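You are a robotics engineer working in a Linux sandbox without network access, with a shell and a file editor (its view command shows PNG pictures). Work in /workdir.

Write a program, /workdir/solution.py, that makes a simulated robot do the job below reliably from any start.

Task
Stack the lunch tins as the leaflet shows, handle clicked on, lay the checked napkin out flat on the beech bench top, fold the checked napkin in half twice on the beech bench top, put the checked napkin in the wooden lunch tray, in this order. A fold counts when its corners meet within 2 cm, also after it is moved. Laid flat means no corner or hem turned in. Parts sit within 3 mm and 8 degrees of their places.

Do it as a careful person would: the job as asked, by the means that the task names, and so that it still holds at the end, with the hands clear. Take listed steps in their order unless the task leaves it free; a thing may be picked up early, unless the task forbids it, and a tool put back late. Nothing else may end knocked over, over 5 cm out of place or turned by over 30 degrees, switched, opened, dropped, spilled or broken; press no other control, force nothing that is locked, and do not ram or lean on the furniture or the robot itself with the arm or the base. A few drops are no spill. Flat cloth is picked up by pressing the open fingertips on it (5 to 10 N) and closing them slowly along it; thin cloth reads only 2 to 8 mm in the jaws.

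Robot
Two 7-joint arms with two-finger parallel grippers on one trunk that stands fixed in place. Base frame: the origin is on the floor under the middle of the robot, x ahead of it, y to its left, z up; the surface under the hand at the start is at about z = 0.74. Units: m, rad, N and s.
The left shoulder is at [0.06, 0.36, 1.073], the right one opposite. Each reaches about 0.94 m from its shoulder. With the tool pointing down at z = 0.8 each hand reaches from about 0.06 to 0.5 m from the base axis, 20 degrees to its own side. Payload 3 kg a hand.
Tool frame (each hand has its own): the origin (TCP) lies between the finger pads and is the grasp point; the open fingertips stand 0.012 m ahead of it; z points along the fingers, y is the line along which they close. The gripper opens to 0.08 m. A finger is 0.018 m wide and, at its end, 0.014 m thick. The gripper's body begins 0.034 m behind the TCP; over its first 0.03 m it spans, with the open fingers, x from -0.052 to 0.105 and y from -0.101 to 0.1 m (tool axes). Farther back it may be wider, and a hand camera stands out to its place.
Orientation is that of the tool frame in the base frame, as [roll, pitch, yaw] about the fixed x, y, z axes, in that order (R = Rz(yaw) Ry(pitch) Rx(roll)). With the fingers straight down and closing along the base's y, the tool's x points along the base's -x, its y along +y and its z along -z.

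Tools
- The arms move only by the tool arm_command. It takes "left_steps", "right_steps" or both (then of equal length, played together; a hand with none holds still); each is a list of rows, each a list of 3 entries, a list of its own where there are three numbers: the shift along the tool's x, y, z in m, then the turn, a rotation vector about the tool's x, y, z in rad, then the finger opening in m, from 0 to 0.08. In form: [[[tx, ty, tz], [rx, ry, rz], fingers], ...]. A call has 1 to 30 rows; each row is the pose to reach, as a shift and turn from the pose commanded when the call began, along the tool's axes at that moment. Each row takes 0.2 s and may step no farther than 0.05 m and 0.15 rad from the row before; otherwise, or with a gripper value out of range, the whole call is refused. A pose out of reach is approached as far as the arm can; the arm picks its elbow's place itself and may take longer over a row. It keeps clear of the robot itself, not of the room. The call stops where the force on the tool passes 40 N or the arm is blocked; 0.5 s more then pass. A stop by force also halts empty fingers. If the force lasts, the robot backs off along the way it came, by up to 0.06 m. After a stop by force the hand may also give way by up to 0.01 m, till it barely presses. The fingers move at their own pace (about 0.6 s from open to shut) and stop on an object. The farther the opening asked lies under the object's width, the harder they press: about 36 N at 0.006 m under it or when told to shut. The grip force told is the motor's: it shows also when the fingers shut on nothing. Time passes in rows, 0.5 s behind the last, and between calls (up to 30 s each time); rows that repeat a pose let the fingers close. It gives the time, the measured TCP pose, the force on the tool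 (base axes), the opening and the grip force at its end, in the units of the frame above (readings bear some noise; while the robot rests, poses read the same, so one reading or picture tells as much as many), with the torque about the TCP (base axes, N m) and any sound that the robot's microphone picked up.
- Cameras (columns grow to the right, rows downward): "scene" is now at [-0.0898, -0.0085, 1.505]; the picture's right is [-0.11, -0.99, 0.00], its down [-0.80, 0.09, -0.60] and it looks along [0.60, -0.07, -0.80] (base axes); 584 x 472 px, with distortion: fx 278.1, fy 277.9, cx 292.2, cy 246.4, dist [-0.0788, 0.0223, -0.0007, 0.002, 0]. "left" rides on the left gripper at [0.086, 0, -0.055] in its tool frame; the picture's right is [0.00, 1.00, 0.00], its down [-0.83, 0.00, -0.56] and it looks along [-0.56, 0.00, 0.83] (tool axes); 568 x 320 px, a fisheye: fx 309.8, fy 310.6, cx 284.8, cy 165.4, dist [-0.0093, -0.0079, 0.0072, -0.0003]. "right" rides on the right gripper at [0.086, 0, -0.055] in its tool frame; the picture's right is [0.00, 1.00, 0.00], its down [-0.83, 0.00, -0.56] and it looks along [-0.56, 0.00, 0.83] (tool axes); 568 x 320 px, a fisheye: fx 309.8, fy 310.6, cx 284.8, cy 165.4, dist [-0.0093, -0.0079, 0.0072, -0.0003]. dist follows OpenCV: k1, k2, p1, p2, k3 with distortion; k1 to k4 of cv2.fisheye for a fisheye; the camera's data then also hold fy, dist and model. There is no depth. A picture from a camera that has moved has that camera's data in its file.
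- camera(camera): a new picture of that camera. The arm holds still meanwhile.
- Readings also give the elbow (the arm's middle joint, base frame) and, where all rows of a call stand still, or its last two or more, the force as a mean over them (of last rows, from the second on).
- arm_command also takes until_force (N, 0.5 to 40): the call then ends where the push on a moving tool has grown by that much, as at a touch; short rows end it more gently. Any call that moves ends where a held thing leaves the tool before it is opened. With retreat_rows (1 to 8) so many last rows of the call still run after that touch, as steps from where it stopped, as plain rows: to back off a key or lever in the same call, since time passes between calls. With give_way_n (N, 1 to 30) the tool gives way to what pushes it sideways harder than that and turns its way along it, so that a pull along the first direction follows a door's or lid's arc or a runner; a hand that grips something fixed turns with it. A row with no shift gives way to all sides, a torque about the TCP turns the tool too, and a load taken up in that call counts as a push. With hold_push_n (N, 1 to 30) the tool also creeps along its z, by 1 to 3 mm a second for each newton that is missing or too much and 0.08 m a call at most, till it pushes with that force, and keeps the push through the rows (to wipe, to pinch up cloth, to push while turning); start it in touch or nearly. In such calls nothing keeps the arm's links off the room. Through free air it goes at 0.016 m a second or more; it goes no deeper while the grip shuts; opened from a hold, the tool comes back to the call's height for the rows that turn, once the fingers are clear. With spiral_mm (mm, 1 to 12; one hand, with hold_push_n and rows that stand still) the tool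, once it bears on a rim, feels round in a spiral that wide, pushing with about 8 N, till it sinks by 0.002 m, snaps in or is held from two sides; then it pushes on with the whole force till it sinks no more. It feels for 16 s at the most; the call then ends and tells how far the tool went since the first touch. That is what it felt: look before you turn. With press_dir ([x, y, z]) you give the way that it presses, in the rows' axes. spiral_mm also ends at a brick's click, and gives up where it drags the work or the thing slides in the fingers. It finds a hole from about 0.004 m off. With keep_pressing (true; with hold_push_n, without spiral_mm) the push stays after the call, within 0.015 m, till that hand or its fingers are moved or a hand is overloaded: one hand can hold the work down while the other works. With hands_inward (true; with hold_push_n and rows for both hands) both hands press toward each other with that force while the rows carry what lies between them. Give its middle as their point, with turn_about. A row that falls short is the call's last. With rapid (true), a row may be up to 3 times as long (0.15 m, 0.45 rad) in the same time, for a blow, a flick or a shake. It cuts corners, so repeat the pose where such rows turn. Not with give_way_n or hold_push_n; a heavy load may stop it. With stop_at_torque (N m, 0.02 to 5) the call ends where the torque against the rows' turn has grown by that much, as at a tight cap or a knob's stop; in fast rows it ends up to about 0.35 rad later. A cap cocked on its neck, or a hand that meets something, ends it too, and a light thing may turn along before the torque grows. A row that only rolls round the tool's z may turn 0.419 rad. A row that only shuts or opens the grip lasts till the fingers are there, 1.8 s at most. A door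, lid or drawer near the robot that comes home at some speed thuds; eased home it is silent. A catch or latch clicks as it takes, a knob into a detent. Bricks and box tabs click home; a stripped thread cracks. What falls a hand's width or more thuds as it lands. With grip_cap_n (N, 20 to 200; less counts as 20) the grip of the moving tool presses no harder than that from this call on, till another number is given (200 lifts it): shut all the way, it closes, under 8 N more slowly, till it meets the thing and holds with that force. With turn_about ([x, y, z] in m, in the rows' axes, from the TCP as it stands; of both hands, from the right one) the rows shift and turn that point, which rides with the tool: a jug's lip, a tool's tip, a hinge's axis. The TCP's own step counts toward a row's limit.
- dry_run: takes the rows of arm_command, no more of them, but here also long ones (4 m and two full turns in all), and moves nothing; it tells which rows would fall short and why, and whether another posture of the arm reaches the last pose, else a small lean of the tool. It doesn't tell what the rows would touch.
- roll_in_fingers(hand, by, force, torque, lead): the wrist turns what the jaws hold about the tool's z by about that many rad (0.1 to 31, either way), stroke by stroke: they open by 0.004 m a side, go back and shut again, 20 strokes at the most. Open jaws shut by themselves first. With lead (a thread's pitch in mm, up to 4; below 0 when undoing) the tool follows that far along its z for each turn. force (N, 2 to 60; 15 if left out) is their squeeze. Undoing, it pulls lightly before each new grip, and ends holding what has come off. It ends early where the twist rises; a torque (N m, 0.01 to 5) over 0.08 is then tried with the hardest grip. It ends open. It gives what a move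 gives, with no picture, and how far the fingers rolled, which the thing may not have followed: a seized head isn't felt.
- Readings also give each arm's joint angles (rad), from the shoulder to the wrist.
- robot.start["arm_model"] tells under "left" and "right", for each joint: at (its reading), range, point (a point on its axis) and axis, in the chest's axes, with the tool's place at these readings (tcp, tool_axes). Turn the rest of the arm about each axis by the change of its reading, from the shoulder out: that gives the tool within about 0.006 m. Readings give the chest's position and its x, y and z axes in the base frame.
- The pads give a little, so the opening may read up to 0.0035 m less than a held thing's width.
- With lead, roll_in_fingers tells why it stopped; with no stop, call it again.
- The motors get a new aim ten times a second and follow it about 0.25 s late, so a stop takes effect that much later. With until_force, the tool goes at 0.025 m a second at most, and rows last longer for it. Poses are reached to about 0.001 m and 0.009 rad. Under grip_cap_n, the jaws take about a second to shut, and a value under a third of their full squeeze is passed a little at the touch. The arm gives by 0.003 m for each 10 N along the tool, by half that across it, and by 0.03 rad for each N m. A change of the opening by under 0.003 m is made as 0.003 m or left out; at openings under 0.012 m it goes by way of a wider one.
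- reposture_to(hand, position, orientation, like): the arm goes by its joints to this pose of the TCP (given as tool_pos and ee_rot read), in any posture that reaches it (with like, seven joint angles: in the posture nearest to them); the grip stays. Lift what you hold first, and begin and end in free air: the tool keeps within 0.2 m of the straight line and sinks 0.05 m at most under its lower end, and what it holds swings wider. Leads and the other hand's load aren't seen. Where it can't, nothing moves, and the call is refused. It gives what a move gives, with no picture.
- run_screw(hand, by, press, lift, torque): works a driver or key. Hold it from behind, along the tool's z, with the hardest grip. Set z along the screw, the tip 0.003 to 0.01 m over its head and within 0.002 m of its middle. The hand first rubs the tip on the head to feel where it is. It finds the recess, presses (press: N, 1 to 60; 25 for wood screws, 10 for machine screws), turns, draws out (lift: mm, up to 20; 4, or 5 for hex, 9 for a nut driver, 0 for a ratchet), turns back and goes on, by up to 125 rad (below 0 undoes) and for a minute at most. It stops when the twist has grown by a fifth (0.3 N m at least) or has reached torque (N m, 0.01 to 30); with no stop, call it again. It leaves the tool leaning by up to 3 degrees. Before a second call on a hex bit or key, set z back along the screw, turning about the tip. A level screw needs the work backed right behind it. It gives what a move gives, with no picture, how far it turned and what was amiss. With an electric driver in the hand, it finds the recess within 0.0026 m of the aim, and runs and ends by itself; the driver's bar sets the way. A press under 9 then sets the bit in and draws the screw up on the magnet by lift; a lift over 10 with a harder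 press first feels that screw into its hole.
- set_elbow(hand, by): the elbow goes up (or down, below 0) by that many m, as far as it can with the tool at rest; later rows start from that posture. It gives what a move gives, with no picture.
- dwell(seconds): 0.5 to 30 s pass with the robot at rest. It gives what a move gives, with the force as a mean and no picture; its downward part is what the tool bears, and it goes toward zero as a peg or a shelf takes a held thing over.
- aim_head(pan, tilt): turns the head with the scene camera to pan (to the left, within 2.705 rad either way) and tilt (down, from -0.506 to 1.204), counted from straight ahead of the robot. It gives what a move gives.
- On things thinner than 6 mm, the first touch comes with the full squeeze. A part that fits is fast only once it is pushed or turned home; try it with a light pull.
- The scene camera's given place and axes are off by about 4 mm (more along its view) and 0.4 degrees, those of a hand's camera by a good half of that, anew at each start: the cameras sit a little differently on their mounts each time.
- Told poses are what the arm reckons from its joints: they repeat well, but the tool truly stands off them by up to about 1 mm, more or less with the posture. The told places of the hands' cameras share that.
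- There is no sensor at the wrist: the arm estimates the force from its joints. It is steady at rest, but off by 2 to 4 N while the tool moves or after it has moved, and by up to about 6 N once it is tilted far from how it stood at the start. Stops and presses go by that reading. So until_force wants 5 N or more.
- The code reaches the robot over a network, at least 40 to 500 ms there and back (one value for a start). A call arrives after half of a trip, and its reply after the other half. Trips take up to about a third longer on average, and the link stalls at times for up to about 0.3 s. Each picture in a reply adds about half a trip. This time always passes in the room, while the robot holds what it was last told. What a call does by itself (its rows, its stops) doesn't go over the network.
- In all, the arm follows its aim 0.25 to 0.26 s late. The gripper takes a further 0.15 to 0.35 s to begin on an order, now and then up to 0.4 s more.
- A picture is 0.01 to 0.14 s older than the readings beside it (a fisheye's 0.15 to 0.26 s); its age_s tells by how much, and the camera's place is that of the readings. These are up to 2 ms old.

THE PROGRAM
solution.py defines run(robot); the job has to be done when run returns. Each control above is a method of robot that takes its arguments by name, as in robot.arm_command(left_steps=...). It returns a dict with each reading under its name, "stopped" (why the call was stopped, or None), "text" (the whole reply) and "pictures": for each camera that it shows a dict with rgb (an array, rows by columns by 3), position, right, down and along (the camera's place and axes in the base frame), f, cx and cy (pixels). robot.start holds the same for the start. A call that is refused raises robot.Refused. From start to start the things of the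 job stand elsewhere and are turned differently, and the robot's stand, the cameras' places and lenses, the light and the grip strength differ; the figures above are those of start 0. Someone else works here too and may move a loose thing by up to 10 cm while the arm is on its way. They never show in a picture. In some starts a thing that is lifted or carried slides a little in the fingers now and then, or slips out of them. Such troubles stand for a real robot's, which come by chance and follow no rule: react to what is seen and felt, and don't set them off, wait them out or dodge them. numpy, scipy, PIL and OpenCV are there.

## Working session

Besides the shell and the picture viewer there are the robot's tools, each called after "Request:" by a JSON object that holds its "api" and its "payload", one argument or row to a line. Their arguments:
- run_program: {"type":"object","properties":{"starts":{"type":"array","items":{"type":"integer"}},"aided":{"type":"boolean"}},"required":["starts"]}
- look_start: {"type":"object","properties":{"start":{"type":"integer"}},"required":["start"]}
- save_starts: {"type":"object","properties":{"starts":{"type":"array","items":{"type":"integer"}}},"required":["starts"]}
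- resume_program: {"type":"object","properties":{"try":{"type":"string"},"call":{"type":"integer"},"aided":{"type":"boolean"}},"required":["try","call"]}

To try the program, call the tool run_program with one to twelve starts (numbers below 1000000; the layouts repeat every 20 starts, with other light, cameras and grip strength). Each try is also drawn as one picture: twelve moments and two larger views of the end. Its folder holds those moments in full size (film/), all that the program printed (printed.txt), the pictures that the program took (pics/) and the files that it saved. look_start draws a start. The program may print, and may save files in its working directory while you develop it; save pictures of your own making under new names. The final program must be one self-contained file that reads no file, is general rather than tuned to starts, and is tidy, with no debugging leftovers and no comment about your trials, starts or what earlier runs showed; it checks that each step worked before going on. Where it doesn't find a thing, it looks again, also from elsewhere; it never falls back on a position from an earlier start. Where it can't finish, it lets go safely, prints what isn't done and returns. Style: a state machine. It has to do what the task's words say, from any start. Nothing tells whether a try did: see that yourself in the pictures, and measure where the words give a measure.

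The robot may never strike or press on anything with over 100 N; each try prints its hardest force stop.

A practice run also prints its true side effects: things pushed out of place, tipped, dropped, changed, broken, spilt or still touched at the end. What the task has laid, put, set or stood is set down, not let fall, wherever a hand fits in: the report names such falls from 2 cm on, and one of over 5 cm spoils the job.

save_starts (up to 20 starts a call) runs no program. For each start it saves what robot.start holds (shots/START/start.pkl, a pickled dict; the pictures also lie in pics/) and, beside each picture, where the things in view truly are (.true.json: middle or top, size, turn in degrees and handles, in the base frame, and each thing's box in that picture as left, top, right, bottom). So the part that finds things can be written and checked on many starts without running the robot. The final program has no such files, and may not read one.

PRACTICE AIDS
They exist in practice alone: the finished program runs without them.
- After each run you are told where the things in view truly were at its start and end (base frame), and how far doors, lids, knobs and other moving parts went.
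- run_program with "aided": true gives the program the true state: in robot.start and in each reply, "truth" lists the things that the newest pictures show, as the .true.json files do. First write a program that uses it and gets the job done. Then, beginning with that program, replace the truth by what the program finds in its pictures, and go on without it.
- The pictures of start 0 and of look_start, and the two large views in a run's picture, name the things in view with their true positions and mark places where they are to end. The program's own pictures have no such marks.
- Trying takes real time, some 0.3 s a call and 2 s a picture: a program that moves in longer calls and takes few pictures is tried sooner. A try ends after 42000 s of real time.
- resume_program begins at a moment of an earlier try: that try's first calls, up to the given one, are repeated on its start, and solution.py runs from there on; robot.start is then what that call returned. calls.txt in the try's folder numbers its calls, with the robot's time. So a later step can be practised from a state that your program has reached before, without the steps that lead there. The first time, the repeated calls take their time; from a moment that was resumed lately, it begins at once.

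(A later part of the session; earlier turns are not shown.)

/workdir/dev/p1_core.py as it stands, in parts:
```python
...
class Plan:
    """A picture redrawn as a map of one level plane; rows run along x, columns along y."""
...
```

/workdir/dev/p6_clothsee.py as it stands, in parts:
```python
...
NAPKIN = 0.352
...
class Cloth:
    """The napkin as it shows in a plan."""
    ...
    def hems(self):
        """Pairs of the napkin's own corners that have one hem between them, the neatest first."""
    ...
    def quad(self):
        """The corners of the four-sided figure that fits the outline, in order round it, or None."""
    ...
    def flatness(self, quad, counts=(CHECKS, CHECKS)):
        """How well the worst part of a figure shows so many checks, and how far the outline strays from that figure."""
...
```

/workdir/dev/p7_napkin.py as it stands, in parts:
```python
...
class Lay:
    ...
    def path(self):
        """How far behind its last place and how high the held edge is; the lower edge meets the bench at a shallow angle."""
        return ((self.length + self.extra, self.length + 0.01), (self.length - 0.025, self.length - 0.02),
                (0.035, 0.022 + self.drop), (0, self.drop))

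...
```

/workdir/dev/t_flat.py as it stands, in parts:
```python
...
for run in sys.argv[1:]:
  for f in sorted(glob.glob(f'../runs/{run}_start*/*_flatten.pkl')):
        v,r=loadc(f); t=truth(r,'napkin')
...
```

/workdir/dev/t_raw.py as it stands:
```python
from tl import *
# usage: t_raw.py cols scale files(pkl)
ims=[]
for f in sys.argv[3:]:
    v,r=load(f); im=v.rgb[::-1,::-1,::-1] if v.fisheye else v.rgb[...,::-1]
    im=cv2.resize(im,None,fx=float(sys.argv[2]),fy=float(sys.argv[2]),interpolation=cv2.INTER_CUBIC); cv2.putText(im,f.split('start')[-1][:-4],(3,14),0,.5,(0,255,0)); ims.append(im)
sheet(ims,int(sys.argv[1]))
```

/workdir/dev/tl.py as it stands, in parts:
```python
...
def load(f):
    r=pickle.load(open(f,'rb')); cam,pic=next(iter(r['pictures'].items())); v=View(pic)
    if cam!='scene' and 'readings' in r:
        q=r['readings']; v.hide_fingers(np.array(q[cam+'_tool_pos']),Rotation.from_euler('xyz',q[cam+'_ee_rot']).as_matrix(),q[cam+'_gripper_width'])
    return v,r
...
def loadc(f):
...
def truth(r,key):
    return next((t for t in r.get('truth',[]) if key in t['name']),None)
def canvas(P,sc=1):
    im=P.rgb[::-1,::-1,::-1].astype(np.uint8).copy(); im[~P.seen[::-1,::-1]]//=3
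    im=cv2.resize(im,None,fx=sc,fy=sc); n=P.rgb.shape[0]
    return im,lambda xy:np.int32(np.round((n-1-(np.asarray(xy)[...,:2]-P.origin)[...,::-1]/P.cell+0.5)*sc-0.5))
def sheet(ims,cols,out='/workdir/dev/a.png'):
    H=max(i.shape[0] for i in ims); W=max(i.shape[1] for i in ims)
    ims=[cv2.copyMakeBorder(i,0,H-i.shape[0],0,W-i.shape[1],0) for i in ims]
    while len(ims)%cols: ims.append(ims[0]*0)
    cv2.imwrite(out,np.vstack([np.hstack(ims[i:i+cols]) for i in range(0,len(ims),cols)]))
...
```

```bash
cd /workdir/dev; ls ../runs/058_start14[1359]/*spy.pkl ../runs/03[012]_*/*.pkl ../runs/045_*/*.pkl ../runs/05[01]_*/*.pkl | sed 's/..\/runs\///' | paste -sd' ' | fold -w 220; head -c 900 ../runs/059_start170/calls.txt; for r in 053 054 057; do for d in ../runs/${r}_start*; do grep -E "jaws|lifted|folded" $d/log.txt | sed -e 's/\[\[.*\]\]//' -e 's/open 0\.[0-9]* top 0\.[0-9]*//' -e 's/\[[0-9]* t=[0-9.]*\]//' | grep -A3 jaws | tr -d '\n' | sed -e 's/--/\n/g' -e 's/  */ /g' | sed "s/^/${d##*/} /" | sed 's/_start/ /'; echo; done; done | grep jaws | cut -c1-170
```

```text
030_start10/002_folded.pkl 030_start10/004_astride.pkl 030_start10/005_astride.pkl 030_start10/011_fold_twice.pkl 030_start10/013_fold_twice.pkl 030_start10/019_fold_twice.pkl 030_start10/021_fold_twice.pkl 030_start10/0
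23_hoist.pkl 030_start10/029_folded.pkl 030_start10/031_folded.pkl 031_start10/002_folded.pkl 031_start10/004_astride.pkl 031_start10/005_astride.pkl 031_start10/012_fold_twice.pkl 031_start10/014_fold_twice.pkl 031_star
t10/016_fold_twice.pkl 031_start10/018_fold_twice.pkl 031_start10/020_hoist.pkl 031_start10/026_folded.pkl 032_start10/002_folded.pkl 032_start10/004_astride.pkl 032_start10/005_astride.pkl 032_start10/008_fold_twice.pkl
 032_start10/011_fold_twice.pkl 032_start10/013_fold_twice.pkl 032_start10/016_fold_twice.pkl 032_start10/018_hoist.pkl 032_start10/024_folded.pkl 045_start10/002_folded.pkl 045_start10/004_on_border.pkl 045_start10/005_
on_border.pkl 045_start10/012_zip.pkl 045_start10/014_zip.pkl 045_start10/016_zip.pkl 045_start10/018_zip.pkl 045_start10/020_zip.pkl 045_start10/027_folded.pkl 050_start10/002_keep.pkl 050_start10/004_on_border.pkl 050_
start10/005_on_border.pkl 050_start10/006_see.pkl 050_start10/012_zip.pkl 050_start10/014_zip.pkl 050_start10/016_see.pkl 050_start10/022_zip.pkl 050_start10/028_zip.pkl 050_start10/029_zip.pkl 050_start10/031_hung.pkl 0
50_start10/037_keep.pkl 050_start10/039_keep.pkl 051_start10/002_keep.pkl 051_start10/004_on_border.pkl 051_start10/005_on_border.pkl 051_start10/006_see.pkl 051_start10/011_zip.pkl 051_start10/013_zip.pkl 051_start10/01
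5_zip.pkl 051_start10/017_zip.pkl 051_start10/020_zip.pkl 051_start10/021_zip.pkl 051_start10/023_hung.pkl 051_start10/029_keep.pkl 058_start141/092_spy.pkl 058_start141/094_spy.pkl 058_start141/097_spy.pkl 058_start143/
074_spy.pkl 058_start143/076_spy.pkl 058_start143/079_spy.pkl 058_start145/093_spy.pkl 058_start145/095_spy.pkl 058_start145/098_spy.pkl 058_start149/110_spy.pkl 058_start149/112_spy.pkl 058_start149/115_spy.pkl
1 1.3 s aim_head
2 3.9 s arm_command
3 3.9 s camera
4 7.7 s arm_command
5 10.0 s arm_command
6 10.1 s camera
7 11.3 s arm_command
8 11.3 s camera
9 15.4 s arm_command
10 16.4 s arm_command
11 17.7 s arm_command
12 18.9 s arm_command
13 20.6 s arm_command
14 22.2 s arm_command
15 26.2 s arm_command
16 26.2 s camera
17 29.9 s arm_command
18 30.0 s camera
19 32.0 s arm_command
20 33.0 s arm_command
21 34.4 s arm_command
22 37.7 s arm_command
23 38.7 s arm_command
24 40.0 s arm_command
25 45.6 s arm_command
26 48.3 s arm_command
27 48.4 s camera
28 50.6 s arm_command
29 51.6 s arm_command
30 53.0 s arm_command
31 56.5 s arm_command
32 57.6 s arm_command
33 63.7 s arm_command
34 66.5 s arm_command
35 68.4 s arm_command
36 69.6 s arm_command
37 73.2 s arm_command
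38 73.2 s camera
39 74.9 s arm_command
40 75.8 s arm_command
41 77.2 s arm_command
42 80.8 s arm_command
43 81.7 s arm_command
44 86053 110  jaws 0.0036 0.7906 jaws 0.0036 0.7887 jaws 0.017 0.7786 jaws 0.0173 0.7644 folded P7,28folded [-2, 2, 6, 4] 1.0295 jaws [3.4, 1.9] left folded S37folded [0, 0, 1
053 123  jaws 0.0027 0.7904 jaws 0.0027 0.7893 jaws 0.0172 0.7796 jaws 0.0172 0.7643
053 125  jaws 0.0029 0.7901 jaws 0.0029 0.7894 jaws 0.0029 0.7905 jaws 0.0032 0.7897 jaws 0.0171 0.7796 jaws 0.0174 0.7642 folded P5,7folded [-2, -3, 3, 3] 1.0072 jaws [2
053 126  jaws 0.0035 0.79 jaws 0.0035 0.7899 jaws 0.0169 0.7794 jaws 0.0174 0.7643 folded P3,5folded [-3, 0, 2, -1] 1.0013 jaws [3.7, 2.9] left folded S8folded [2, -2, 1,
053 127  jaws 0.0037 0.7893 jaws 0.0037 0.7893 jaws 0.017 0.7792 jaws 0.0173 0.7645 folded P4,7folded [-3, 0, 1, 2] 1.0083 jaws [3.7, 3.4] left folded S18folded [3, 2, 6,
053 128  jaws 0.0036 0.7899 jaws 0.0036 0.7899 jaws 0.0172 0.7794 jaws 0.0172 0.7646 folded P15,21folded [1, 0, 8, 2] 1.031
053 131  jaws 0.0035 0.7898 jaws 0.0037 0.7896 jaws 0.0174 0.7795 jaws 0.0174 0.7641 folded P6,7folded [-2, 0, 2, 1] 1.0121 jaws [4.0, 3.3] left folded S31folded [3, 2, 1
053 133  jaws 0.0036 0.7903 jaws 0.0037 0.7896 jaws 0.0172 0.7783 jaws 0.0174 0.7643 folded P11,21folded [0, 3, 10, 5] 1.0446
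053 135  jaws 0.0037 0.7898 jaws 0.0037 0.7892 jaws 0.017 0.7789 jaws 0.0174 0.7641 folded P7,10folded [-6, 0, 5, 3] 1.0153 jaws [3.3, 1.9] left folded S29folded [6, 1, 4
053 2  jaws 0.0038 0.7897 jaws 0.0038 0.7905 jaws 0.0171 0.7788 jaws 0.0171 0.7788 jaws 0.0175 0.7644 folded P9,10folded [-3, 0, 5, 3] 1.0196
053 4  jaws 0.0032 0.79
054 110  jaws [4.1, 2.9] left lifted [4.1, 2.9] folded S9folded [8, 5, 6, 5] 1.0811
054 116  jaws [3.6, 2.5] left lifted [3.6, 2.5] folded S14folded [4, 4, 4, 8] 1.0674
054 117  jaws [3.1, 3.1] left lifted [3.1, 3.1] folded S62folded [15, 8, 9, 16] 1.1557
054 118  jaws [13.0, 1.9] left lifted [13.0, 1.9] folded P27,93folded [94, 14, 92, 13] 1.4356
054 125  jaws [3.2, 2.0] left lifted [3.2, 2.0] folded S8folded [4, 0, 4, 7] 1.0507
054 126  jaws [4.0, 2.9] left lifted [4.2, 2.9] folded S13folded [2, 1, 3, 0] 1.0338
054 128  jaws [3.2, 3.6] left lifted [3.2, 3.6] folded S57folded [7, 5, 9, 20] 1.127
054 133  jaws [3.8, 3.0] left lifted [3.8, 3.0] folded S9folded [6, 5, 7, 7] 1.0849
054 135  jaws [3.7, 3.7] left lifted [3.7, 3.7] folded S14folded [4, 4, 4, 5] 1.0664
054 2  jaws [3.8, 2.7] left lifted [3.8, 2.7] folded S16folded [3, 2, 5, 6] 1.0558
054 9  jaws [3.7, 1.9] left lifted [3.7, 1.9] folded S8folded [2, 1, 3, 4] 1.0355
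057 140  jaws 0.0038 0.7898 jaws 0.0038 0.7905 jaws 0.0173 0.779 jaws 0.0173 0.7645 lifted [1.9, 2.2] folded P4,8folded [-3, 0, 1, 0] 1.0045 0.966 0.0059 jaws [3.5, 2.9] 
057 141  jaws 0.0035 0.79 jaws 0.0035 0.7891 jaws 0.0 0.779 jaws 0.017 0.7786 jaws 0.0173 0.7639 lifted [0.0, 1.9] lifted [1.6, 12.7] lifted [1.6, 1.9]
057 142  jaws 0.003 0.7898
057 143  jaws 0.0037 0.7901 jaws 0.0037 0.7908 jaws 0.0172 0.7794 jaws 0.0173 0.7646 lifted [2.1, 2.1] folded P5,6folded [-1, 1, 9, -1] 1.022 0.7518 0.009
057 143  jaws [3.0, 1.9] left lifted [3.0, 1.9] folded S31folded [21, 4, 7, 3] 1.1064 0.294 0.0164
057 144  jaws 0.0027 0.7899 jaws 0.0025 0.7901 jaws 0.0029 0.7901 jaws 0.0172 0.7794 jaws 0.0148 0.7649 jaws 0.0153 0.7669 jaws 0.0174 0.7667 lifted [1.8, 1.7] lifted [2.
057 145  jaws 0.0036 0.7894 jaws 0.0036 0.7893 jaws 0.0172 0.779 jaws 0.0172 0.7643 lifted [2.0, 2.0] folded P4,9folded [-3, 0, 5, 2] 1.019 0.9712 0.0071 jaws [2.0, 2.0] 
057 146  jaws 0.0034 0.7898 jaws 0.0034 0.7896 jaws 0.017 0.7791 jaws 0.0172 0.7643 lifted [1.8, 1.8] lifted [2.0, 2.0] folded P6,15
057 146  jaws [3.4, 2.8] left lifted [3.4, 2.8] folded S34folded [0, 0, 10, 5] 1.0613 0.5595 0.0129
057 146  jaws [2.8, 1.8] left lifted [2.8, 1.8] folded S101folded [-1, 19, 24, 35] 1.202 -0.1035 0.0467
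057 148  jaws 0.0035 0.7898 jaws 0.0035 0.7899 jaws 0.0169 0.7784 jaws 0.0172 0.764 lifted [2.0, 2.0] folded P16,20folded [1, -9, 4, 3] 0.989 0.1892 0.0139
057 150  jaws 0.0037 0.7902 jaws 0.0037 0.7903 jaws 0.017 0.7793 jaws 0.0174 0.7649 lifted [1.9, 1.9] folded P6,13folded [-1, 0, 1, 2] 1.0128 0.9793 0.0063 jaws [2.2, 3.0
057 154  jaws 0.0035 0.7899 jaws 0.0035 0.7903 jaws 0.0171 0.7786 jaws 0.0171 0.7639 lifted [2.1, 2.1] folded P6,6folded [1, 0, -2, 3] 1.0134 0.9283 0.0076 jaws [3.5, 2.8
057 157  jaws 0.0037 0.7903 jaws 0.0037 0.7897 jaws 0.0172 0.7788 jaws 0.0174 0.7644 jaws 0.0174 0.7671 lifted [2.0, 2.0] folded P5,7folded [-2, 0, 1, 3] 1.0129 0.972 0.0
057 158  jaws 0.0032 0.7898 jaws 0.0032 0.7896 jaws 0.0171 0.7787 jaws 0.0172 0.7653 lifted [2.1, 2.1] folded P5,7folded [0, 0, 4, 4] 1.0256 0.9564 0.0054 jaws [3.4, 2.8]
```

```bash
cd /workdir/dev; R=../runs; python3 t_raw.py 4 0.72 $R/058_start141/094_spy.pkl $R/058_start143/076_spy.pkl $R/058_start145/095_spy.pkl $R/058_start149/112_spy.pkl $R/030_start10/011_*.pkl $R/031_start10/012_*.pkl $R/032_start10/011_*.pkl $R/045_start10/014_*.pkl $R/050_start10/016_*.pkl $R/051_start10/013_*.pkl $R/051_start10/015_*.pkl $R/051_start10/017_*.pkl
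```

```text
(no output)
```

View /workdir/dev/a.png

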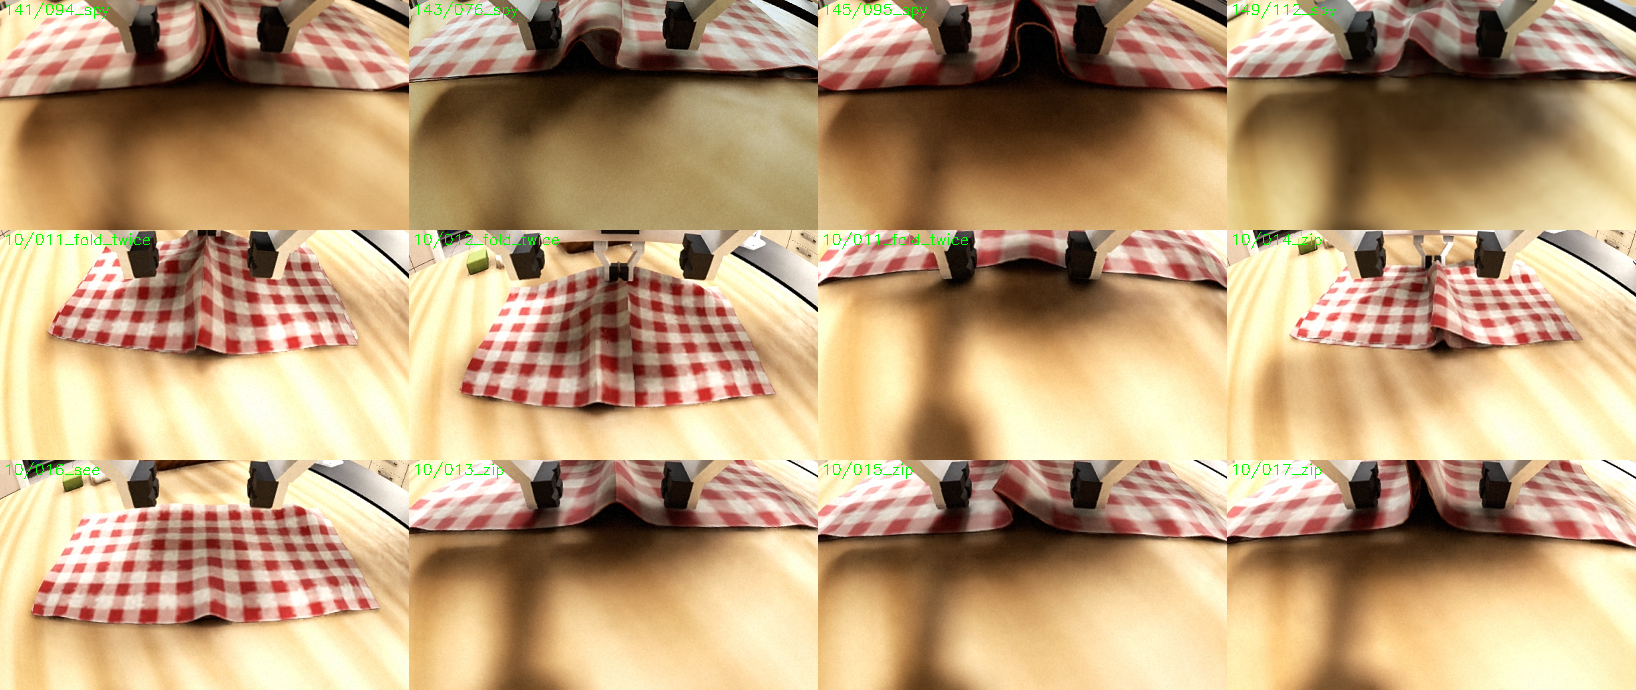

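```bash
cd /workdir/dev; cat > /tmp/q.py <<'E'
import sys; sys.path.insert(0,'/workdir/dev')
from tl import *
ims=[]
for f in sys.argv[1:]:
    v,r=loadc(f); t=truth(r,'napkin'); P=Plan(v,t['centre'],0.31,0.742,0.00145); C=Cloth(P); im,px=canvas(P)
    cv2.polylines(im,[px(C.outline)],True,(255,0,0)); q=C.quad(); print(f,C.area/NAPKIN**2,C.cut.mean(),None if q is None else C.flatness(q),len(C.hems()),t['own_corners'])
    ims.append(im)
sheet(ims,4)
E
python3 /tmp/q.py ../runs/059_start166/{050,067,084}_flatten.pkl ../runs/059_start168/051_flatten.pkl; cat p5_tins.py | grep -n "log(" ; grep -n "log(" p[0-9]*.py | grep -v np.log | wc -l
```

```text
../runs/059_start166/050_flatten.pkl 0.9968480840005165 0.0 (np.float64(0.12313710477205649), np.float64(0.01957503429853702)) 4 [[0.416, 0.148, 0.749], [0.757, 0.089, 0.743], [0.685, -0.254, 0.741], [0.343, -0.19, 0.748]]
../runs/059_start166/067_flatten.pkl 0.7028299933819732 0.0 (np.float64(0.08411178105241485), np.float64(0.04904917396257134)) 1 [[0.395, 0.131, 0.753], [0.739, 0.114, 0.742], [0.721, -0.225, 0.753], [0.377, -0.221, 0.746]]
../runs/059_start166/084_flatten.pkl 0.253717232696281 0.0 (np.float64(-0.1147191615945897), np.float64(0.025873164643837265)) 0 [[0.399, 0.148, 0.752], [0.741, 0.128, 0.743], [0.728, -0.223, 0.746], [0.376, -0.204, 0.746]]
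../runs/059_start168/051_flatten.pkl 0.4659797302750517 0.0 None 0 [[0.376, -0.085, 0.742], [0.669, 0.012, 0.741], [0.353, -0.089, 0.744], [0.457, -0.393, 0.765]]
117:                    log('  survey', top, self.base.point * 1000, np.degrees(self.base.yaw))
129:                log('  located', part.name, frame.point * 1000, np.degrees(frame.yaw), np.degrees(over.yaw))
145:            log('  held', (held.point - starts[0].point) * 1000, edges.strength(shape, held))
149:        log('  held', np.round((held.point - starts[0].point) * 1000, 1), np.round(np.degrees(Rotation.from_matrix(held.axes @ expected.axes.T).as_rotvec()), 1), edges.strength(shape, held), edges.strength(holes, held, 1.5))
164:        log('  below', (seen.point - expected.point) * 1000, edges.strength(shape, seen))
216:        log('  jaws', arms.width("left"), z)
257:        log('  rolled', arms.pose["left"].point[2] - BOARD_Z - FINGERTIP, arms.force("left"))
277:            log('  press', arms.heard[:6], self.in_jaws(part).point[2] - BOARD_Z - part.level, arms.force("left"), [l for l in arms.reading["text"].split('\n') if 'piral' in l or 'felt' in l or 'touch' in l] if options else '')
297:            log('  down', (z - seat.point[2]) * 1000, self.in_jaws(part).point[2] - BOARD_Z - part.level)
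23
```

View /workdir/dev/a.png

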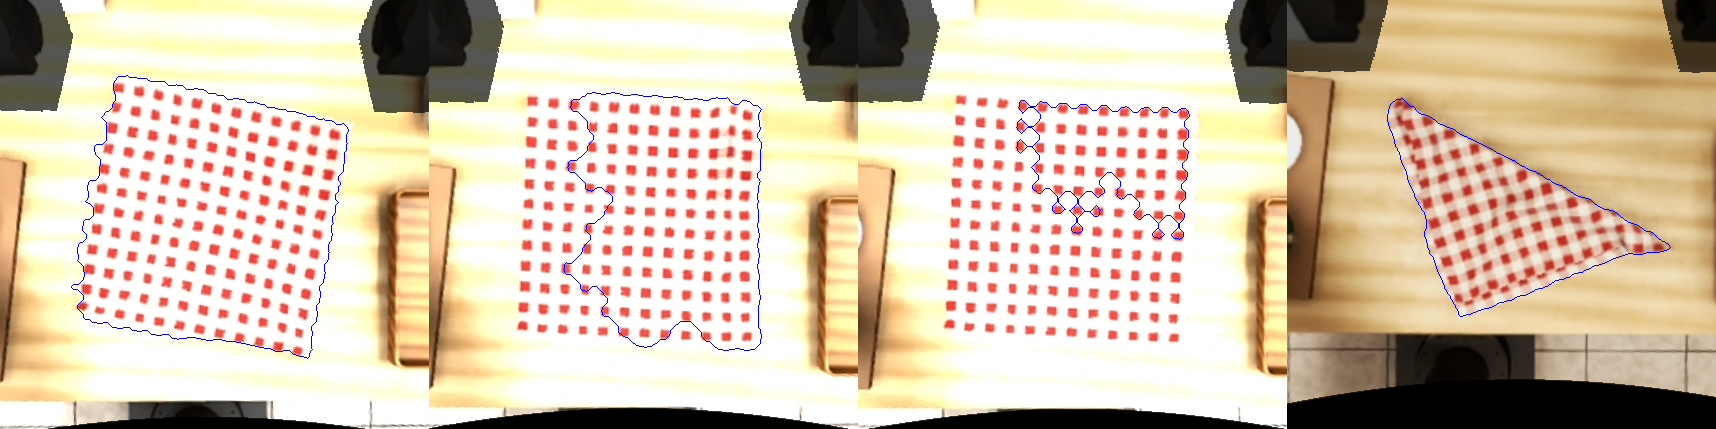

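```bash
cd /workdir/dev; cat p5_tins.py
```

```text
# ---------------------------------------------------------------- stacking the tins

CARRY_Z = 0.97
GENTLY = 0.06


@dataclass(frozen=True)
class Part:
    """How a part looks and is held; its frame is foot above the board when it lies there, and level when stacked."""
    name: str
    shape: np.ndarray
    foot: float
    level: float
    hold: tuple
    opening: float
    thickness: float


GREEN = Part("green", TIN, 0.04, 0.04, (0, 0.0467, -0.007), 0.026, 0.0036)
YELLOW = replace(GREEN, name="yellow", foot=0.045, level=0.08)
RED = replace(YELLOW, name="red", level=0.12)
COVER = Part("lid", LID, 0.009, 0.123, (0, 0, 0.018), 0.04, 0.017)
GRIP = Part("handle", HANDLE, 0.016, 0.162, (0, 0, -0.001), 0.045, 0.017)
PARTS = GREEN, YELLOW, RED, COVER, GRIP


class Tins:
    """Builds the stack on the carrier with the left hand."""

    def __init__(self, arms, room):
        self.arms, self.room = arms, room
        self.furniture = room.posts
        self.top = 0
        self.base = None
        self.camera_error = np.zeros(3)
        self.rough = {}
        self.misses = []
        self.carrying = None
        self.rolls = 0
        self.made_room = False

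    # ------------------------------------------------------------ looking

    def fly(self, pose):
        """Up to a safe height, across and down."""
        ends = self.arms.pose["left"], pose
        high = [self.outward(p.at_height(max(p.point[2], CARRY_Z))) for p in ends]
        self.arms.go("left", ends[0].shifted(z=0.05 * (ends[0].point[2] < 0.9)), *high, pose)

    @staticmethod
    def outward(pose):
        """The pose moved away from the shoulder as far as the arm needs to be at ease."""
        way = (pose.point - SHOULDER["left"])[:2]
        return pose.shifted(*unit(way) * max(0.34 - np.linalg.norm(way), 0))

    def look_from(self, pose):
        self.fly(self.outward(pose.but(opening=OPEN)))
        return Edges(self.arms.look("left"))

    def find(self, edges, part, near, half, stacked=False):
        """A part that lies loose, or on top of the stack, round a place; tins go by colour unless the place is narrow."""
        z = BOARD_Z + (part.level if stacked else part.foot)
        if part is COVER:
            found = find_lids(edges, near, half + 0.03, z, 0.26 if half < 0.05 else 0.42)
        elif part is GRIP:
            levels = [(z, -1, 0.005)] + [(z - 0.011, -0.02, 1)] * (not stacked)
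            found = [(strength, frame) for level, least, most in levels
                     for strength, frame in find_handles(edges, near, half + 0.07, level)
                     if stacked or least < self.room.board.gap(frame.point[:2]) < most]
            found = [frame for _, frame in sorted(found, key=lambda entry: -entry[0])]
        else:
            found = [rim for rim in find_rims(edges, near, half + 0.06, z)
                     if half < 0.05 or wall_colour(edges.view, rim) == part.name]
        others = self.furniture if stacked else self.room.posts
        found = [frame for frame in found if dist(frame.point[:2], near) < half and abs(frame.point[2] - z) < 0.021
                 and frame.point[0] > self.room.near
                 and np.linalg.norm(others[:, :2] - frame.point[:2], axis=1).min(initial=1) > 0.03]
        if not found:
            return None
        frame = min(found, key=lambda frame: sum(dist(frame.point, miss) < 0.02 for miss in self.misses))
        if part is GRIP or part is COVER and not stacked:
            return frame
        marks = rods(part.level) if stacked else EYELETS
        unmoved = stacked and self.base and dist(frame.point[:2], self.base.point[:2]) < 0.005
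        frame = Frame(frame.point, self.base.axes) if unmoved else edges.turned(marks, frame)
        return edges.fit(np.vstack([LID if part is COVER else RIM, marks]), frame, STANDING, 3)

    def search(self, parts, stacked=False):
        """Look over the board from one side after another till one of the parts shows."""
        board = self.room.board.centre
        for yaw, back in ((-1.57, 0.19), (-2.6, 0.1), (-0.4, 0.1), (-1.57, 0.05)):
            edges = self.look_from(Pose(vec(board - heading(yaw) * back + (0.03, 0), 1.07), yaw))
            self.arms.unwind("left")
            self.rough = {part.name: self.find(edges, part, board, 0.38) for part in PARTS[self.top + 1:]}
            for part in parts:
                frame = self.find(edges, part, board, 0.38, True) if stacked else self.rough.pop(part.name)
                if frame:
                    return frame
        raise Trouble(f"the {parts[-1].name} part is not to be seen")

    def survey(self):
        """Find the stack and see how far it has grown, with the camera turned as it is when a part is put on."""
        tops = range(min(self.top + 1, len(PARTS) - 1) if self.base else 0, -1, -1)
        for attempt in range(4):
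            place = self.base if self.base and not attempt else self.search([PARTS[k] for k in tops], True)
            yaw = nearest_angle(place.yaw, -np.pi / 2)
            edges = self.look_from(self.grip(RED, place, yaw).at_height(max(0.96, BOARD_Z + PARTS[tops[0]].level + 0.07)))
            for top in tops:
                frame = self.find(edges, PARTS[top], place.point[:2], 0.03, True)
                if frame:
                    self.top, self.base = top, frame.moved(-UP * PARTS[top].level, np.zeros(3))
                    posts = [vec(end[:2], 0.008, BOARD_Z + ROD_TOP + 0.005) for end in self.base.place(RODS)]
                    posts.append(vec(frame.point[:2], TIN_RADIUS, BOARD_Z + PARTS[top].level + 0.003))
                    self.room.posts = np.vstack([self.furniture, *posts])
                    log('  survey', top, self.base.point * 1000, np.degrees(self.base.yaw))
                    return
        raise Trouble("the stack is not to be seen")

    def locate(self, part):
        """A loose part as seen from close by, and the edges in that picture."""
        for _ in range(4):
            rough = self.rough.pop(part.name, None) or self.search([part])
            over = self.easiest_grip(part, rough)
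            edges = self.look_from(over.at_height(0.9 if self.room.clearance(over.at_height(0.9)) > 0.03 else 0.94))
            frame = self.find(edges, part, rough.point[:2], 0.03)
            if frame:
                log('  located', part.name, frame.point * 1000, np.degrees(frame.yaw), np.degrees(over.yaw))
                return frame, edges
            self.misses.append(rough.point)
        raise Trouble(f"the {part.name} part does not stay in view")

    def in_hand(self, edges, part):
        """The held part's frame, or None if it has slid or turned too far; a held tin also shows the camera's error."""
        shape, expected = part.shape, self.in_jaws(part)
        if part is not GRIP:
            foot = ring(-(0.002 if part is COVER else 0.0395) * UP, TIN_RADIUS, 0, 0, 120)
            eye = (edges.view.place - expected.point) @ expected.axes
            shape = np.vstack([shape, foot[foot[:, :2] @ eye[:2] > TIN_RADIUS ** 2]])
        starts = [expected.moved(expected.axes @ (self.camera_error + (x, 0, z)), np.zeros(3))
                  for x, z in ((0, 0), (-0.004, 0), (0.004, 0), (0, -0.004), (0, 0.004))]
        if part is COVER:
            held = edges.fit(shape, starts[0], (0.003, 0.003, 0.001, 0.003, 0.003, 1e-5))
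            log('  held', (held.point - starts[0].point) * 1000, edges.strength(shape, held))
            return held if edges.strength(shape, held) > 0.19 else None
        held = max((edges.fit(shape, start, HELD, 10) for start in starts), key=lambda frame: edges.strength(shape, frame))
        holes = (SOCKETS if part is GRIP else EYELETS)[:24]
        log('  held', np.round((held.point - starts[0].point) * 1000, 1), np.round(np.degrees(Rotation.from_matrix(held.axes @ expected.axes.T).as_rotvec()), 1), edges.strength(shape, held), edges.strength(holes, held, 1.5))
        if min(edges.strength(shape, held), edges.strength(holes, held, 1.5)) < 0.42 or held.axes[2, 2] < np.cos(0.1):
            return None
        self.camera_error = (held.point - expected.point) @ expected.axes * (0, 1, 1)
        return held

    def stack_stands_below(self, edges, part, held):
        """Whether the stack still shows in its place behind the held part."""
        half = (0.064, 0.011, 0) if part is GRIP else (0.05, 0.05, 0)
        rim = ring(0, 1, 0, 0, 24)[:, :3] * half
        edges.view.hide(held.place(np.vstack([rim, rim - UP * part.foot])))
        top = PARTS[self.top]
        shape = np.vstack([LID if top is COVER else RIM, rods(top.level)])
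        expected = self.base.moved(UP * top.level, np.zeros(3))
        seen = edges.fit(shape, expected, (0.02, 0.02, 1e-5, 1e-5, 1e-5, 0.02), 4)
        log('  below', (seen.point - expected.point) * 1000, edges.strength(shape, seen))
        return edges.strength(shape, seen) > 0.28 and dist(seen.point, expected.point) < 0.004

    # ------------------------------------------------------------ moving parts

    @staticmethod
    def grip(part, frame, yaw):
        """The pose in which the hand holds a part."""
        return Pose(upright(frame.point[:2], frame.point[2], yaw).place(part.hold), yaw, part.opening)

    def grip_margin(self, grip, tins=()):
        """How far a hand stays from its limits, from the stack, and its outer finger from other tins."""
        return min(self.room.clearance(grip) - 0.01, self.room.ease({"left": grip}) + 0.06,
                   *(dist(grip.point[:2], tin.point[:2]) - TIN_RADIUS - 0.026 for tin in tins), 1)

    def easiest_grip(self, part, frame, tins=()):
        """In line with the part's holes where there is room for that."""
        yaw = nearest_angle(frame.yaw, -np.pi / 2)
        yaws = yaw + np.pi * np.array([0, 1, -1])
        if part is COVER:
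            yaws = -np.pi / 2 + np.array([0, -0.6, -1.2, -1.6, 0.6, 1.2, 2, 3])
        elif part is not GRIP:
            yaws = np.hstack([yaws + twist for twist in (0, -0.5, 0.5, -0.9, 0.9)])
        return best((self.grip(part, frame, yaw) for yaw in yaws), lambda grip: self.grip_margin(grip, tins), 0.003)[0]

    def holds(self, part):
        return self.arms.pose["left"].opening == 0 and abs(self.arms.width("left") - part.thickness) < 0.0015 + 0.15 * part.thickness

    def lower(self, pose, z, force=7, speed=0.05):
        """Down till the hand meets something; gives the height where it did, or that of the end of the way."""
        self.arms.play(self.arms.rows({"left": [pose.at_height(z)]}, speed), until_force=force)
        return self.arms.measured("left").point[2]

    def let_go(self, part):
        pose = self.arms.pose["left"].but(opening=part.thickness + 0.016)
        self.arms.play({"left": [pose] * 3})
        self.carrying = None
        self.arms.go("left", pose.shifted(z=0.015), pose.shifted(z=0.05))

    def pick(self, part, frame, grip):
        """Take a part; tells whether the jaws have it."""
        arms = self.arms
        grip = grip.at_height(BOARD_Z + part.foot + part.hold[2])
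        arms.go("left", grip.at_height(arms.pose["left"].point[2]))
        arms.go("left", grip.shifted(z=0.024), speed=GENTLY)
        on_bench = self.room.board.gap(frame.point[:2]) > -0.04 and (part is GRIP or frame.point[2] < BOARD_Z + part.foot - 0.006)
        z = self.lower(grip, grip.point[2] - (BOARD_Z - BENCH_Z) * on_bench, 8, 0.017 if part is GRIP else 0.05)
        if z > grip.point[2] + 0.004:
            arms.go("left", grip.shifted(z=0.05))
            return False
        grip = grip.at_height(z + 0.0025 * bool(arms.reading["stopped"]))
        arms.play({"left": [grip, grip.but(opening=0.0)]}, grip_cap_n=60)
        log('  jaws', arms.width("left"), z)
        if not self.holds(part):
            self.let_go(part)
            return False
        self.carrying = part, nearest_angle(grip.yaw - frame.yaw, 0)
        return True

    def in_jaws(self, part):
        """Where a part is if it sits in the jaws as it should."""
        pose = self.arms.measured("left")
        axes = pose.axes * (-1, 1, -1)
        return Frame(pose.point - axes @ part.hold, axes)

    def set_down(self):
        """Put what the hand has on the freest place of the board, turned so that it is easy to take."""
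        part, twist = self.carrying
        if self.holds(part):
            board, way = self.room.board, heading(self.room.board.yaw)
            others = [frame for frame in (self.base, *self.rough.values()) if frame]
            places = [upright(board.centre + way * a + across(way) * b, BOARD_Z + part.foot, -np.pi / 2)
                      for a, b in product(np.linspace(-0.09, 0.09, 7), repeat=2)]
            yaws = (-2.7, -2.7) if part is COVER else (twist - np.pi / 2, -np.pi / 2)
            place = max(places, key=lambda place: min(
                *(self.grip_margin(self.grip(part, place, yaw)) for yaw in yaws),
                *(dist(place.point[:2], other.point[:2]) - 0.125 for other in others)))
            grip = self.grip(part, place, yaws[0]).but(opening=0.0)
            self.fly(grip.at_height(CARRY_Z))
            self.lower(grip, grip.point[2] - 0.015, 8)
            self.rough[part.name] = self.in_jaws(part)
        self.let_go(part)

    def roll_handle(self):
        """Tip the handle that was just set down over by a quarter turn, with one fingertip pressed on its top."""
        arms = self.arms
        way = -across(heading(arms.pose["left"].yaw))
        offset = (0.0165, 0.0145, 0.019)[self.rolls % 3]
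        self.rolls += 1
        start = arms.pose["left"].but(opening=0.04).shifted(*-way * offset).at_height(BOARD_Z + 0.018 + FINGERTIP)
        arms.go("left", start.at_height(arms.pose["left"].point[2]), start.shifted(z=0.02), start.shifted(z=0.002), ease=4)
        start = arms.pose["left"]
        arms.play({"left": [start] * 4 + [start.shifted(*way * by) for by in np.linspace(0.002, 0.022, 11)]}, hold_push_n=7)
        log('  rolled', arms.pose["left"].point[2] - BOARD_Z - FINGERTIP, arms.force("left"))
        arms.go("left", arms.pose["left"].shifted(*way * 0.008, 0.01), arms.pose["left"].shifted(*way * 0.012, 0.05), speed=GENTLY)

    def over_seat(self, part, held):
        """The pose of the hand that puts the held part upright on its seat."""
        pose = self.arms.measured("left")
        twist = nearest_angle(self.base.yaw, -np.pi / 2) - pose.yaw
        if part is not COVER:
            twist = nearest_angle(self.base.yaw - held.yaw, twist)
        goal = pose.but(yaw=pose.yaw + twist, lean=(0.0, 0.0), opening=0.0)
        goal = goal.but(lean=np.cross(held.carried(pose, goal).axes[:, 2], UP)[:2])
        return goal.shifted(*self.base.point + UP * part.level - held.carried(pose, goal).point)

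    def press_home(self, part):
        """Press the lid or the handle in, feeling round for the seat where it stays high; tells whether it went home."""
        arms = self.arms
        for attempt in range(3):
            high = self.in_jaws(part).point[2] > BOARD_Z + part.level + 0.005
            options = {"spiral_mm": 3} if high or attempt == 2 else {}
            arms.play({"left": [arms.pose["left"]] * 8}, hold_push_n=30, **options)
            log('  press', arms.heard[:6], self.in_jaws(part).point[2] - BOARD_Z - part.level, arms.force("left"), [l for l in arms.reading["text"].split('\n') if 'piral' in l or 'felt' in l or 'touch' in l] if options else '')
            if "snap" in arms.heard or part is COVER and self.in_jaws(part).point[2] < BOARD_Z + part.level + 0.001:
                return True
        return False

    def put_on(self, part):
        """Bring the held part over the stack, see how it sits in the jaws, and lower it; tells whether it went home."""
        arms = self.arms
        clear = ROD_TOP + 0.012 + part.foot - part.level
        self.fly(self.over_seat(part, self.in_jaws(part)).shifted(z=clear))
        for _ in range(3):
            edges = Edges(arms.look("left"))
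            held = self.holds(part) and self.in_hand(edges, part)
            if not held or not self.stack_stands_below(edges, part, held):
                return False
            seat = self.over_seat(part, held)
            entry = seat.shifted(z=0.02 if part is COVER else max(ROD_TOP + 0.02 - part.level, 0.02))
            arms.go("left", seat.shifted(z=clear), entry, entry, speed=GENTLY)
            arms.heard = ""
            z = self.lower(seat, seat.point[2] - 0.008)
            log('  down', (z - seat.point[2]) * 1000, self.in_jaws(part).point[2] - BOARD_Z - part.level)
            if arms.reading["stopped"] and z < seat.point[2] + (0.017 if part is GRIP else 0.007) and self.holds(part):
                if part.shape is TIN or self.press_home(part) or part is COVER:
                    self.let_go(part)
                    return True
            arms.go("left", arms.pose["left"].at_height(seat.point[2] + clear), speed=GENTLY)
        return False

    def approach(self, part):
        """Find a loose part; gives its frame, the edges seen there, the grip, and whether a tin is in the fingers' way."""
        frame, edges = self.locate(part)
        tins = [rim for rim in find_rims(edges, frame.point[:2], 0.17, BOARD_Z + RED.foot) if dist(rim.point, frame.point) > 0.05]
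        grip = self.easiest_grip(part, frame, tins)
        return frame, edges, grip, self.grip_margin(grip, tins) < min(self.grip_margin(grip), 0) - 0.002

    def add(self):
        """One try at putting the next part on the stack; one that lies badly for it is first laid out better."""
        part = PARTS[self.top + 1]
        frame, edges, grip, crowded = self.approach(part)
        if crowded and part is YELLOW and not self.made_room:
            self.made_room = True
            self.rough[part.name] = frame
            frame, _, grip, _ = self.approach(RED)
            if self.pick(RED, frame, grip):
                self.set_down()
            return
        self.made_room = False
        if not self.pick(part, frame, grip):
            self.misses.append(frame.point)
        elif part is GRIP and not lies_upright(edges.view, frame):
            self.set_down()
            self.roll_handle()
        elif part.shape is TIN and abs(self.carrying[1]) > 0.1 or not self.put_on(part):
            self.set_down()
```

```bash
cd /workdir/dev; cat > /tmp/q2.py <<'E'
import sys; sys.path.insert(0,'/workdir/dev')
from tl import *
rows=[]
for d in sorted(glob.glob('../runs/05[3-9]_start*')):
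    best_=None
    for f in sorted(glob.glob(d+'/*_flatten.pkl'))[:3]:
        v,r=load(f); t=truth(r,'napkin')
        if not t or t['lies_open']<0.85: continue
        P=Plan(v,t['centre'],0.12,0.742,0.002); g=P.rgb[...,1]
        best_=(round(float((P.rgb.min(-1)>240).mean()),2),np.int32(np.percentile(g,[10,50,90])).tolist(),d[8:])
    if best_: rows.append(best_)
rows.sort(); print(len(rows)); print(rows[:3]); [print(x) for x in rows[-12:]]
E
python3 /tmp/q2.py; R=../runs/059_start166; ls $R/*.pkl | sed 's/.*\///' | paste -sd' '; python3 t_raw.py 3 0.9 $R/016_*.pkl $R/039_*.pkl $R/084_*.pkl $R/05[23]_*.pkl $R/003_*.pkl
```

```text
53
[(0.0, [37, 145, 192], '058_start143'), (0.0, [39, 121, 172], '058_start152'), (0.0, [41, 159, 209], '057_start143')]
(0.04, [51, 188, 243], '058_start146')
(0.05, [49, 194, 247], '054_start110')
(0.05, [55, 193, 245], '057_start146')
(0.07, [75, 211, 252], '058_start148')
(0.08, [49, 195, 249], '053_start110')
(0.1, [61, 206, 250], '059_start167')
(0.13, [54, 203, 253], '059_start164')
(0.14, [51, 189, 247], '053_start127')
(0.16, [87, 210, 254], '054_start128')
(0.25, [73, 224, 255], '053_start135')
(0.26, [74, 224, 255], '054_start135')
(0.66, [95, 254, 255], '059_start166')
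003_run.pkl 006_locate.pkl 008_locate.pkl 016_flatten.pkl 018_close_look.pkl 028_take_far_end.pkl 039_take_apex.pkl 050_flatten.pkl 052_close_look.pkl 053_close_look.pkl 067_flatten.pkl 069_close_look.pkl 070_close_look.pkl 084_flatten.pkl 086_close_look.pkl 095_take_far_end.pkl
```

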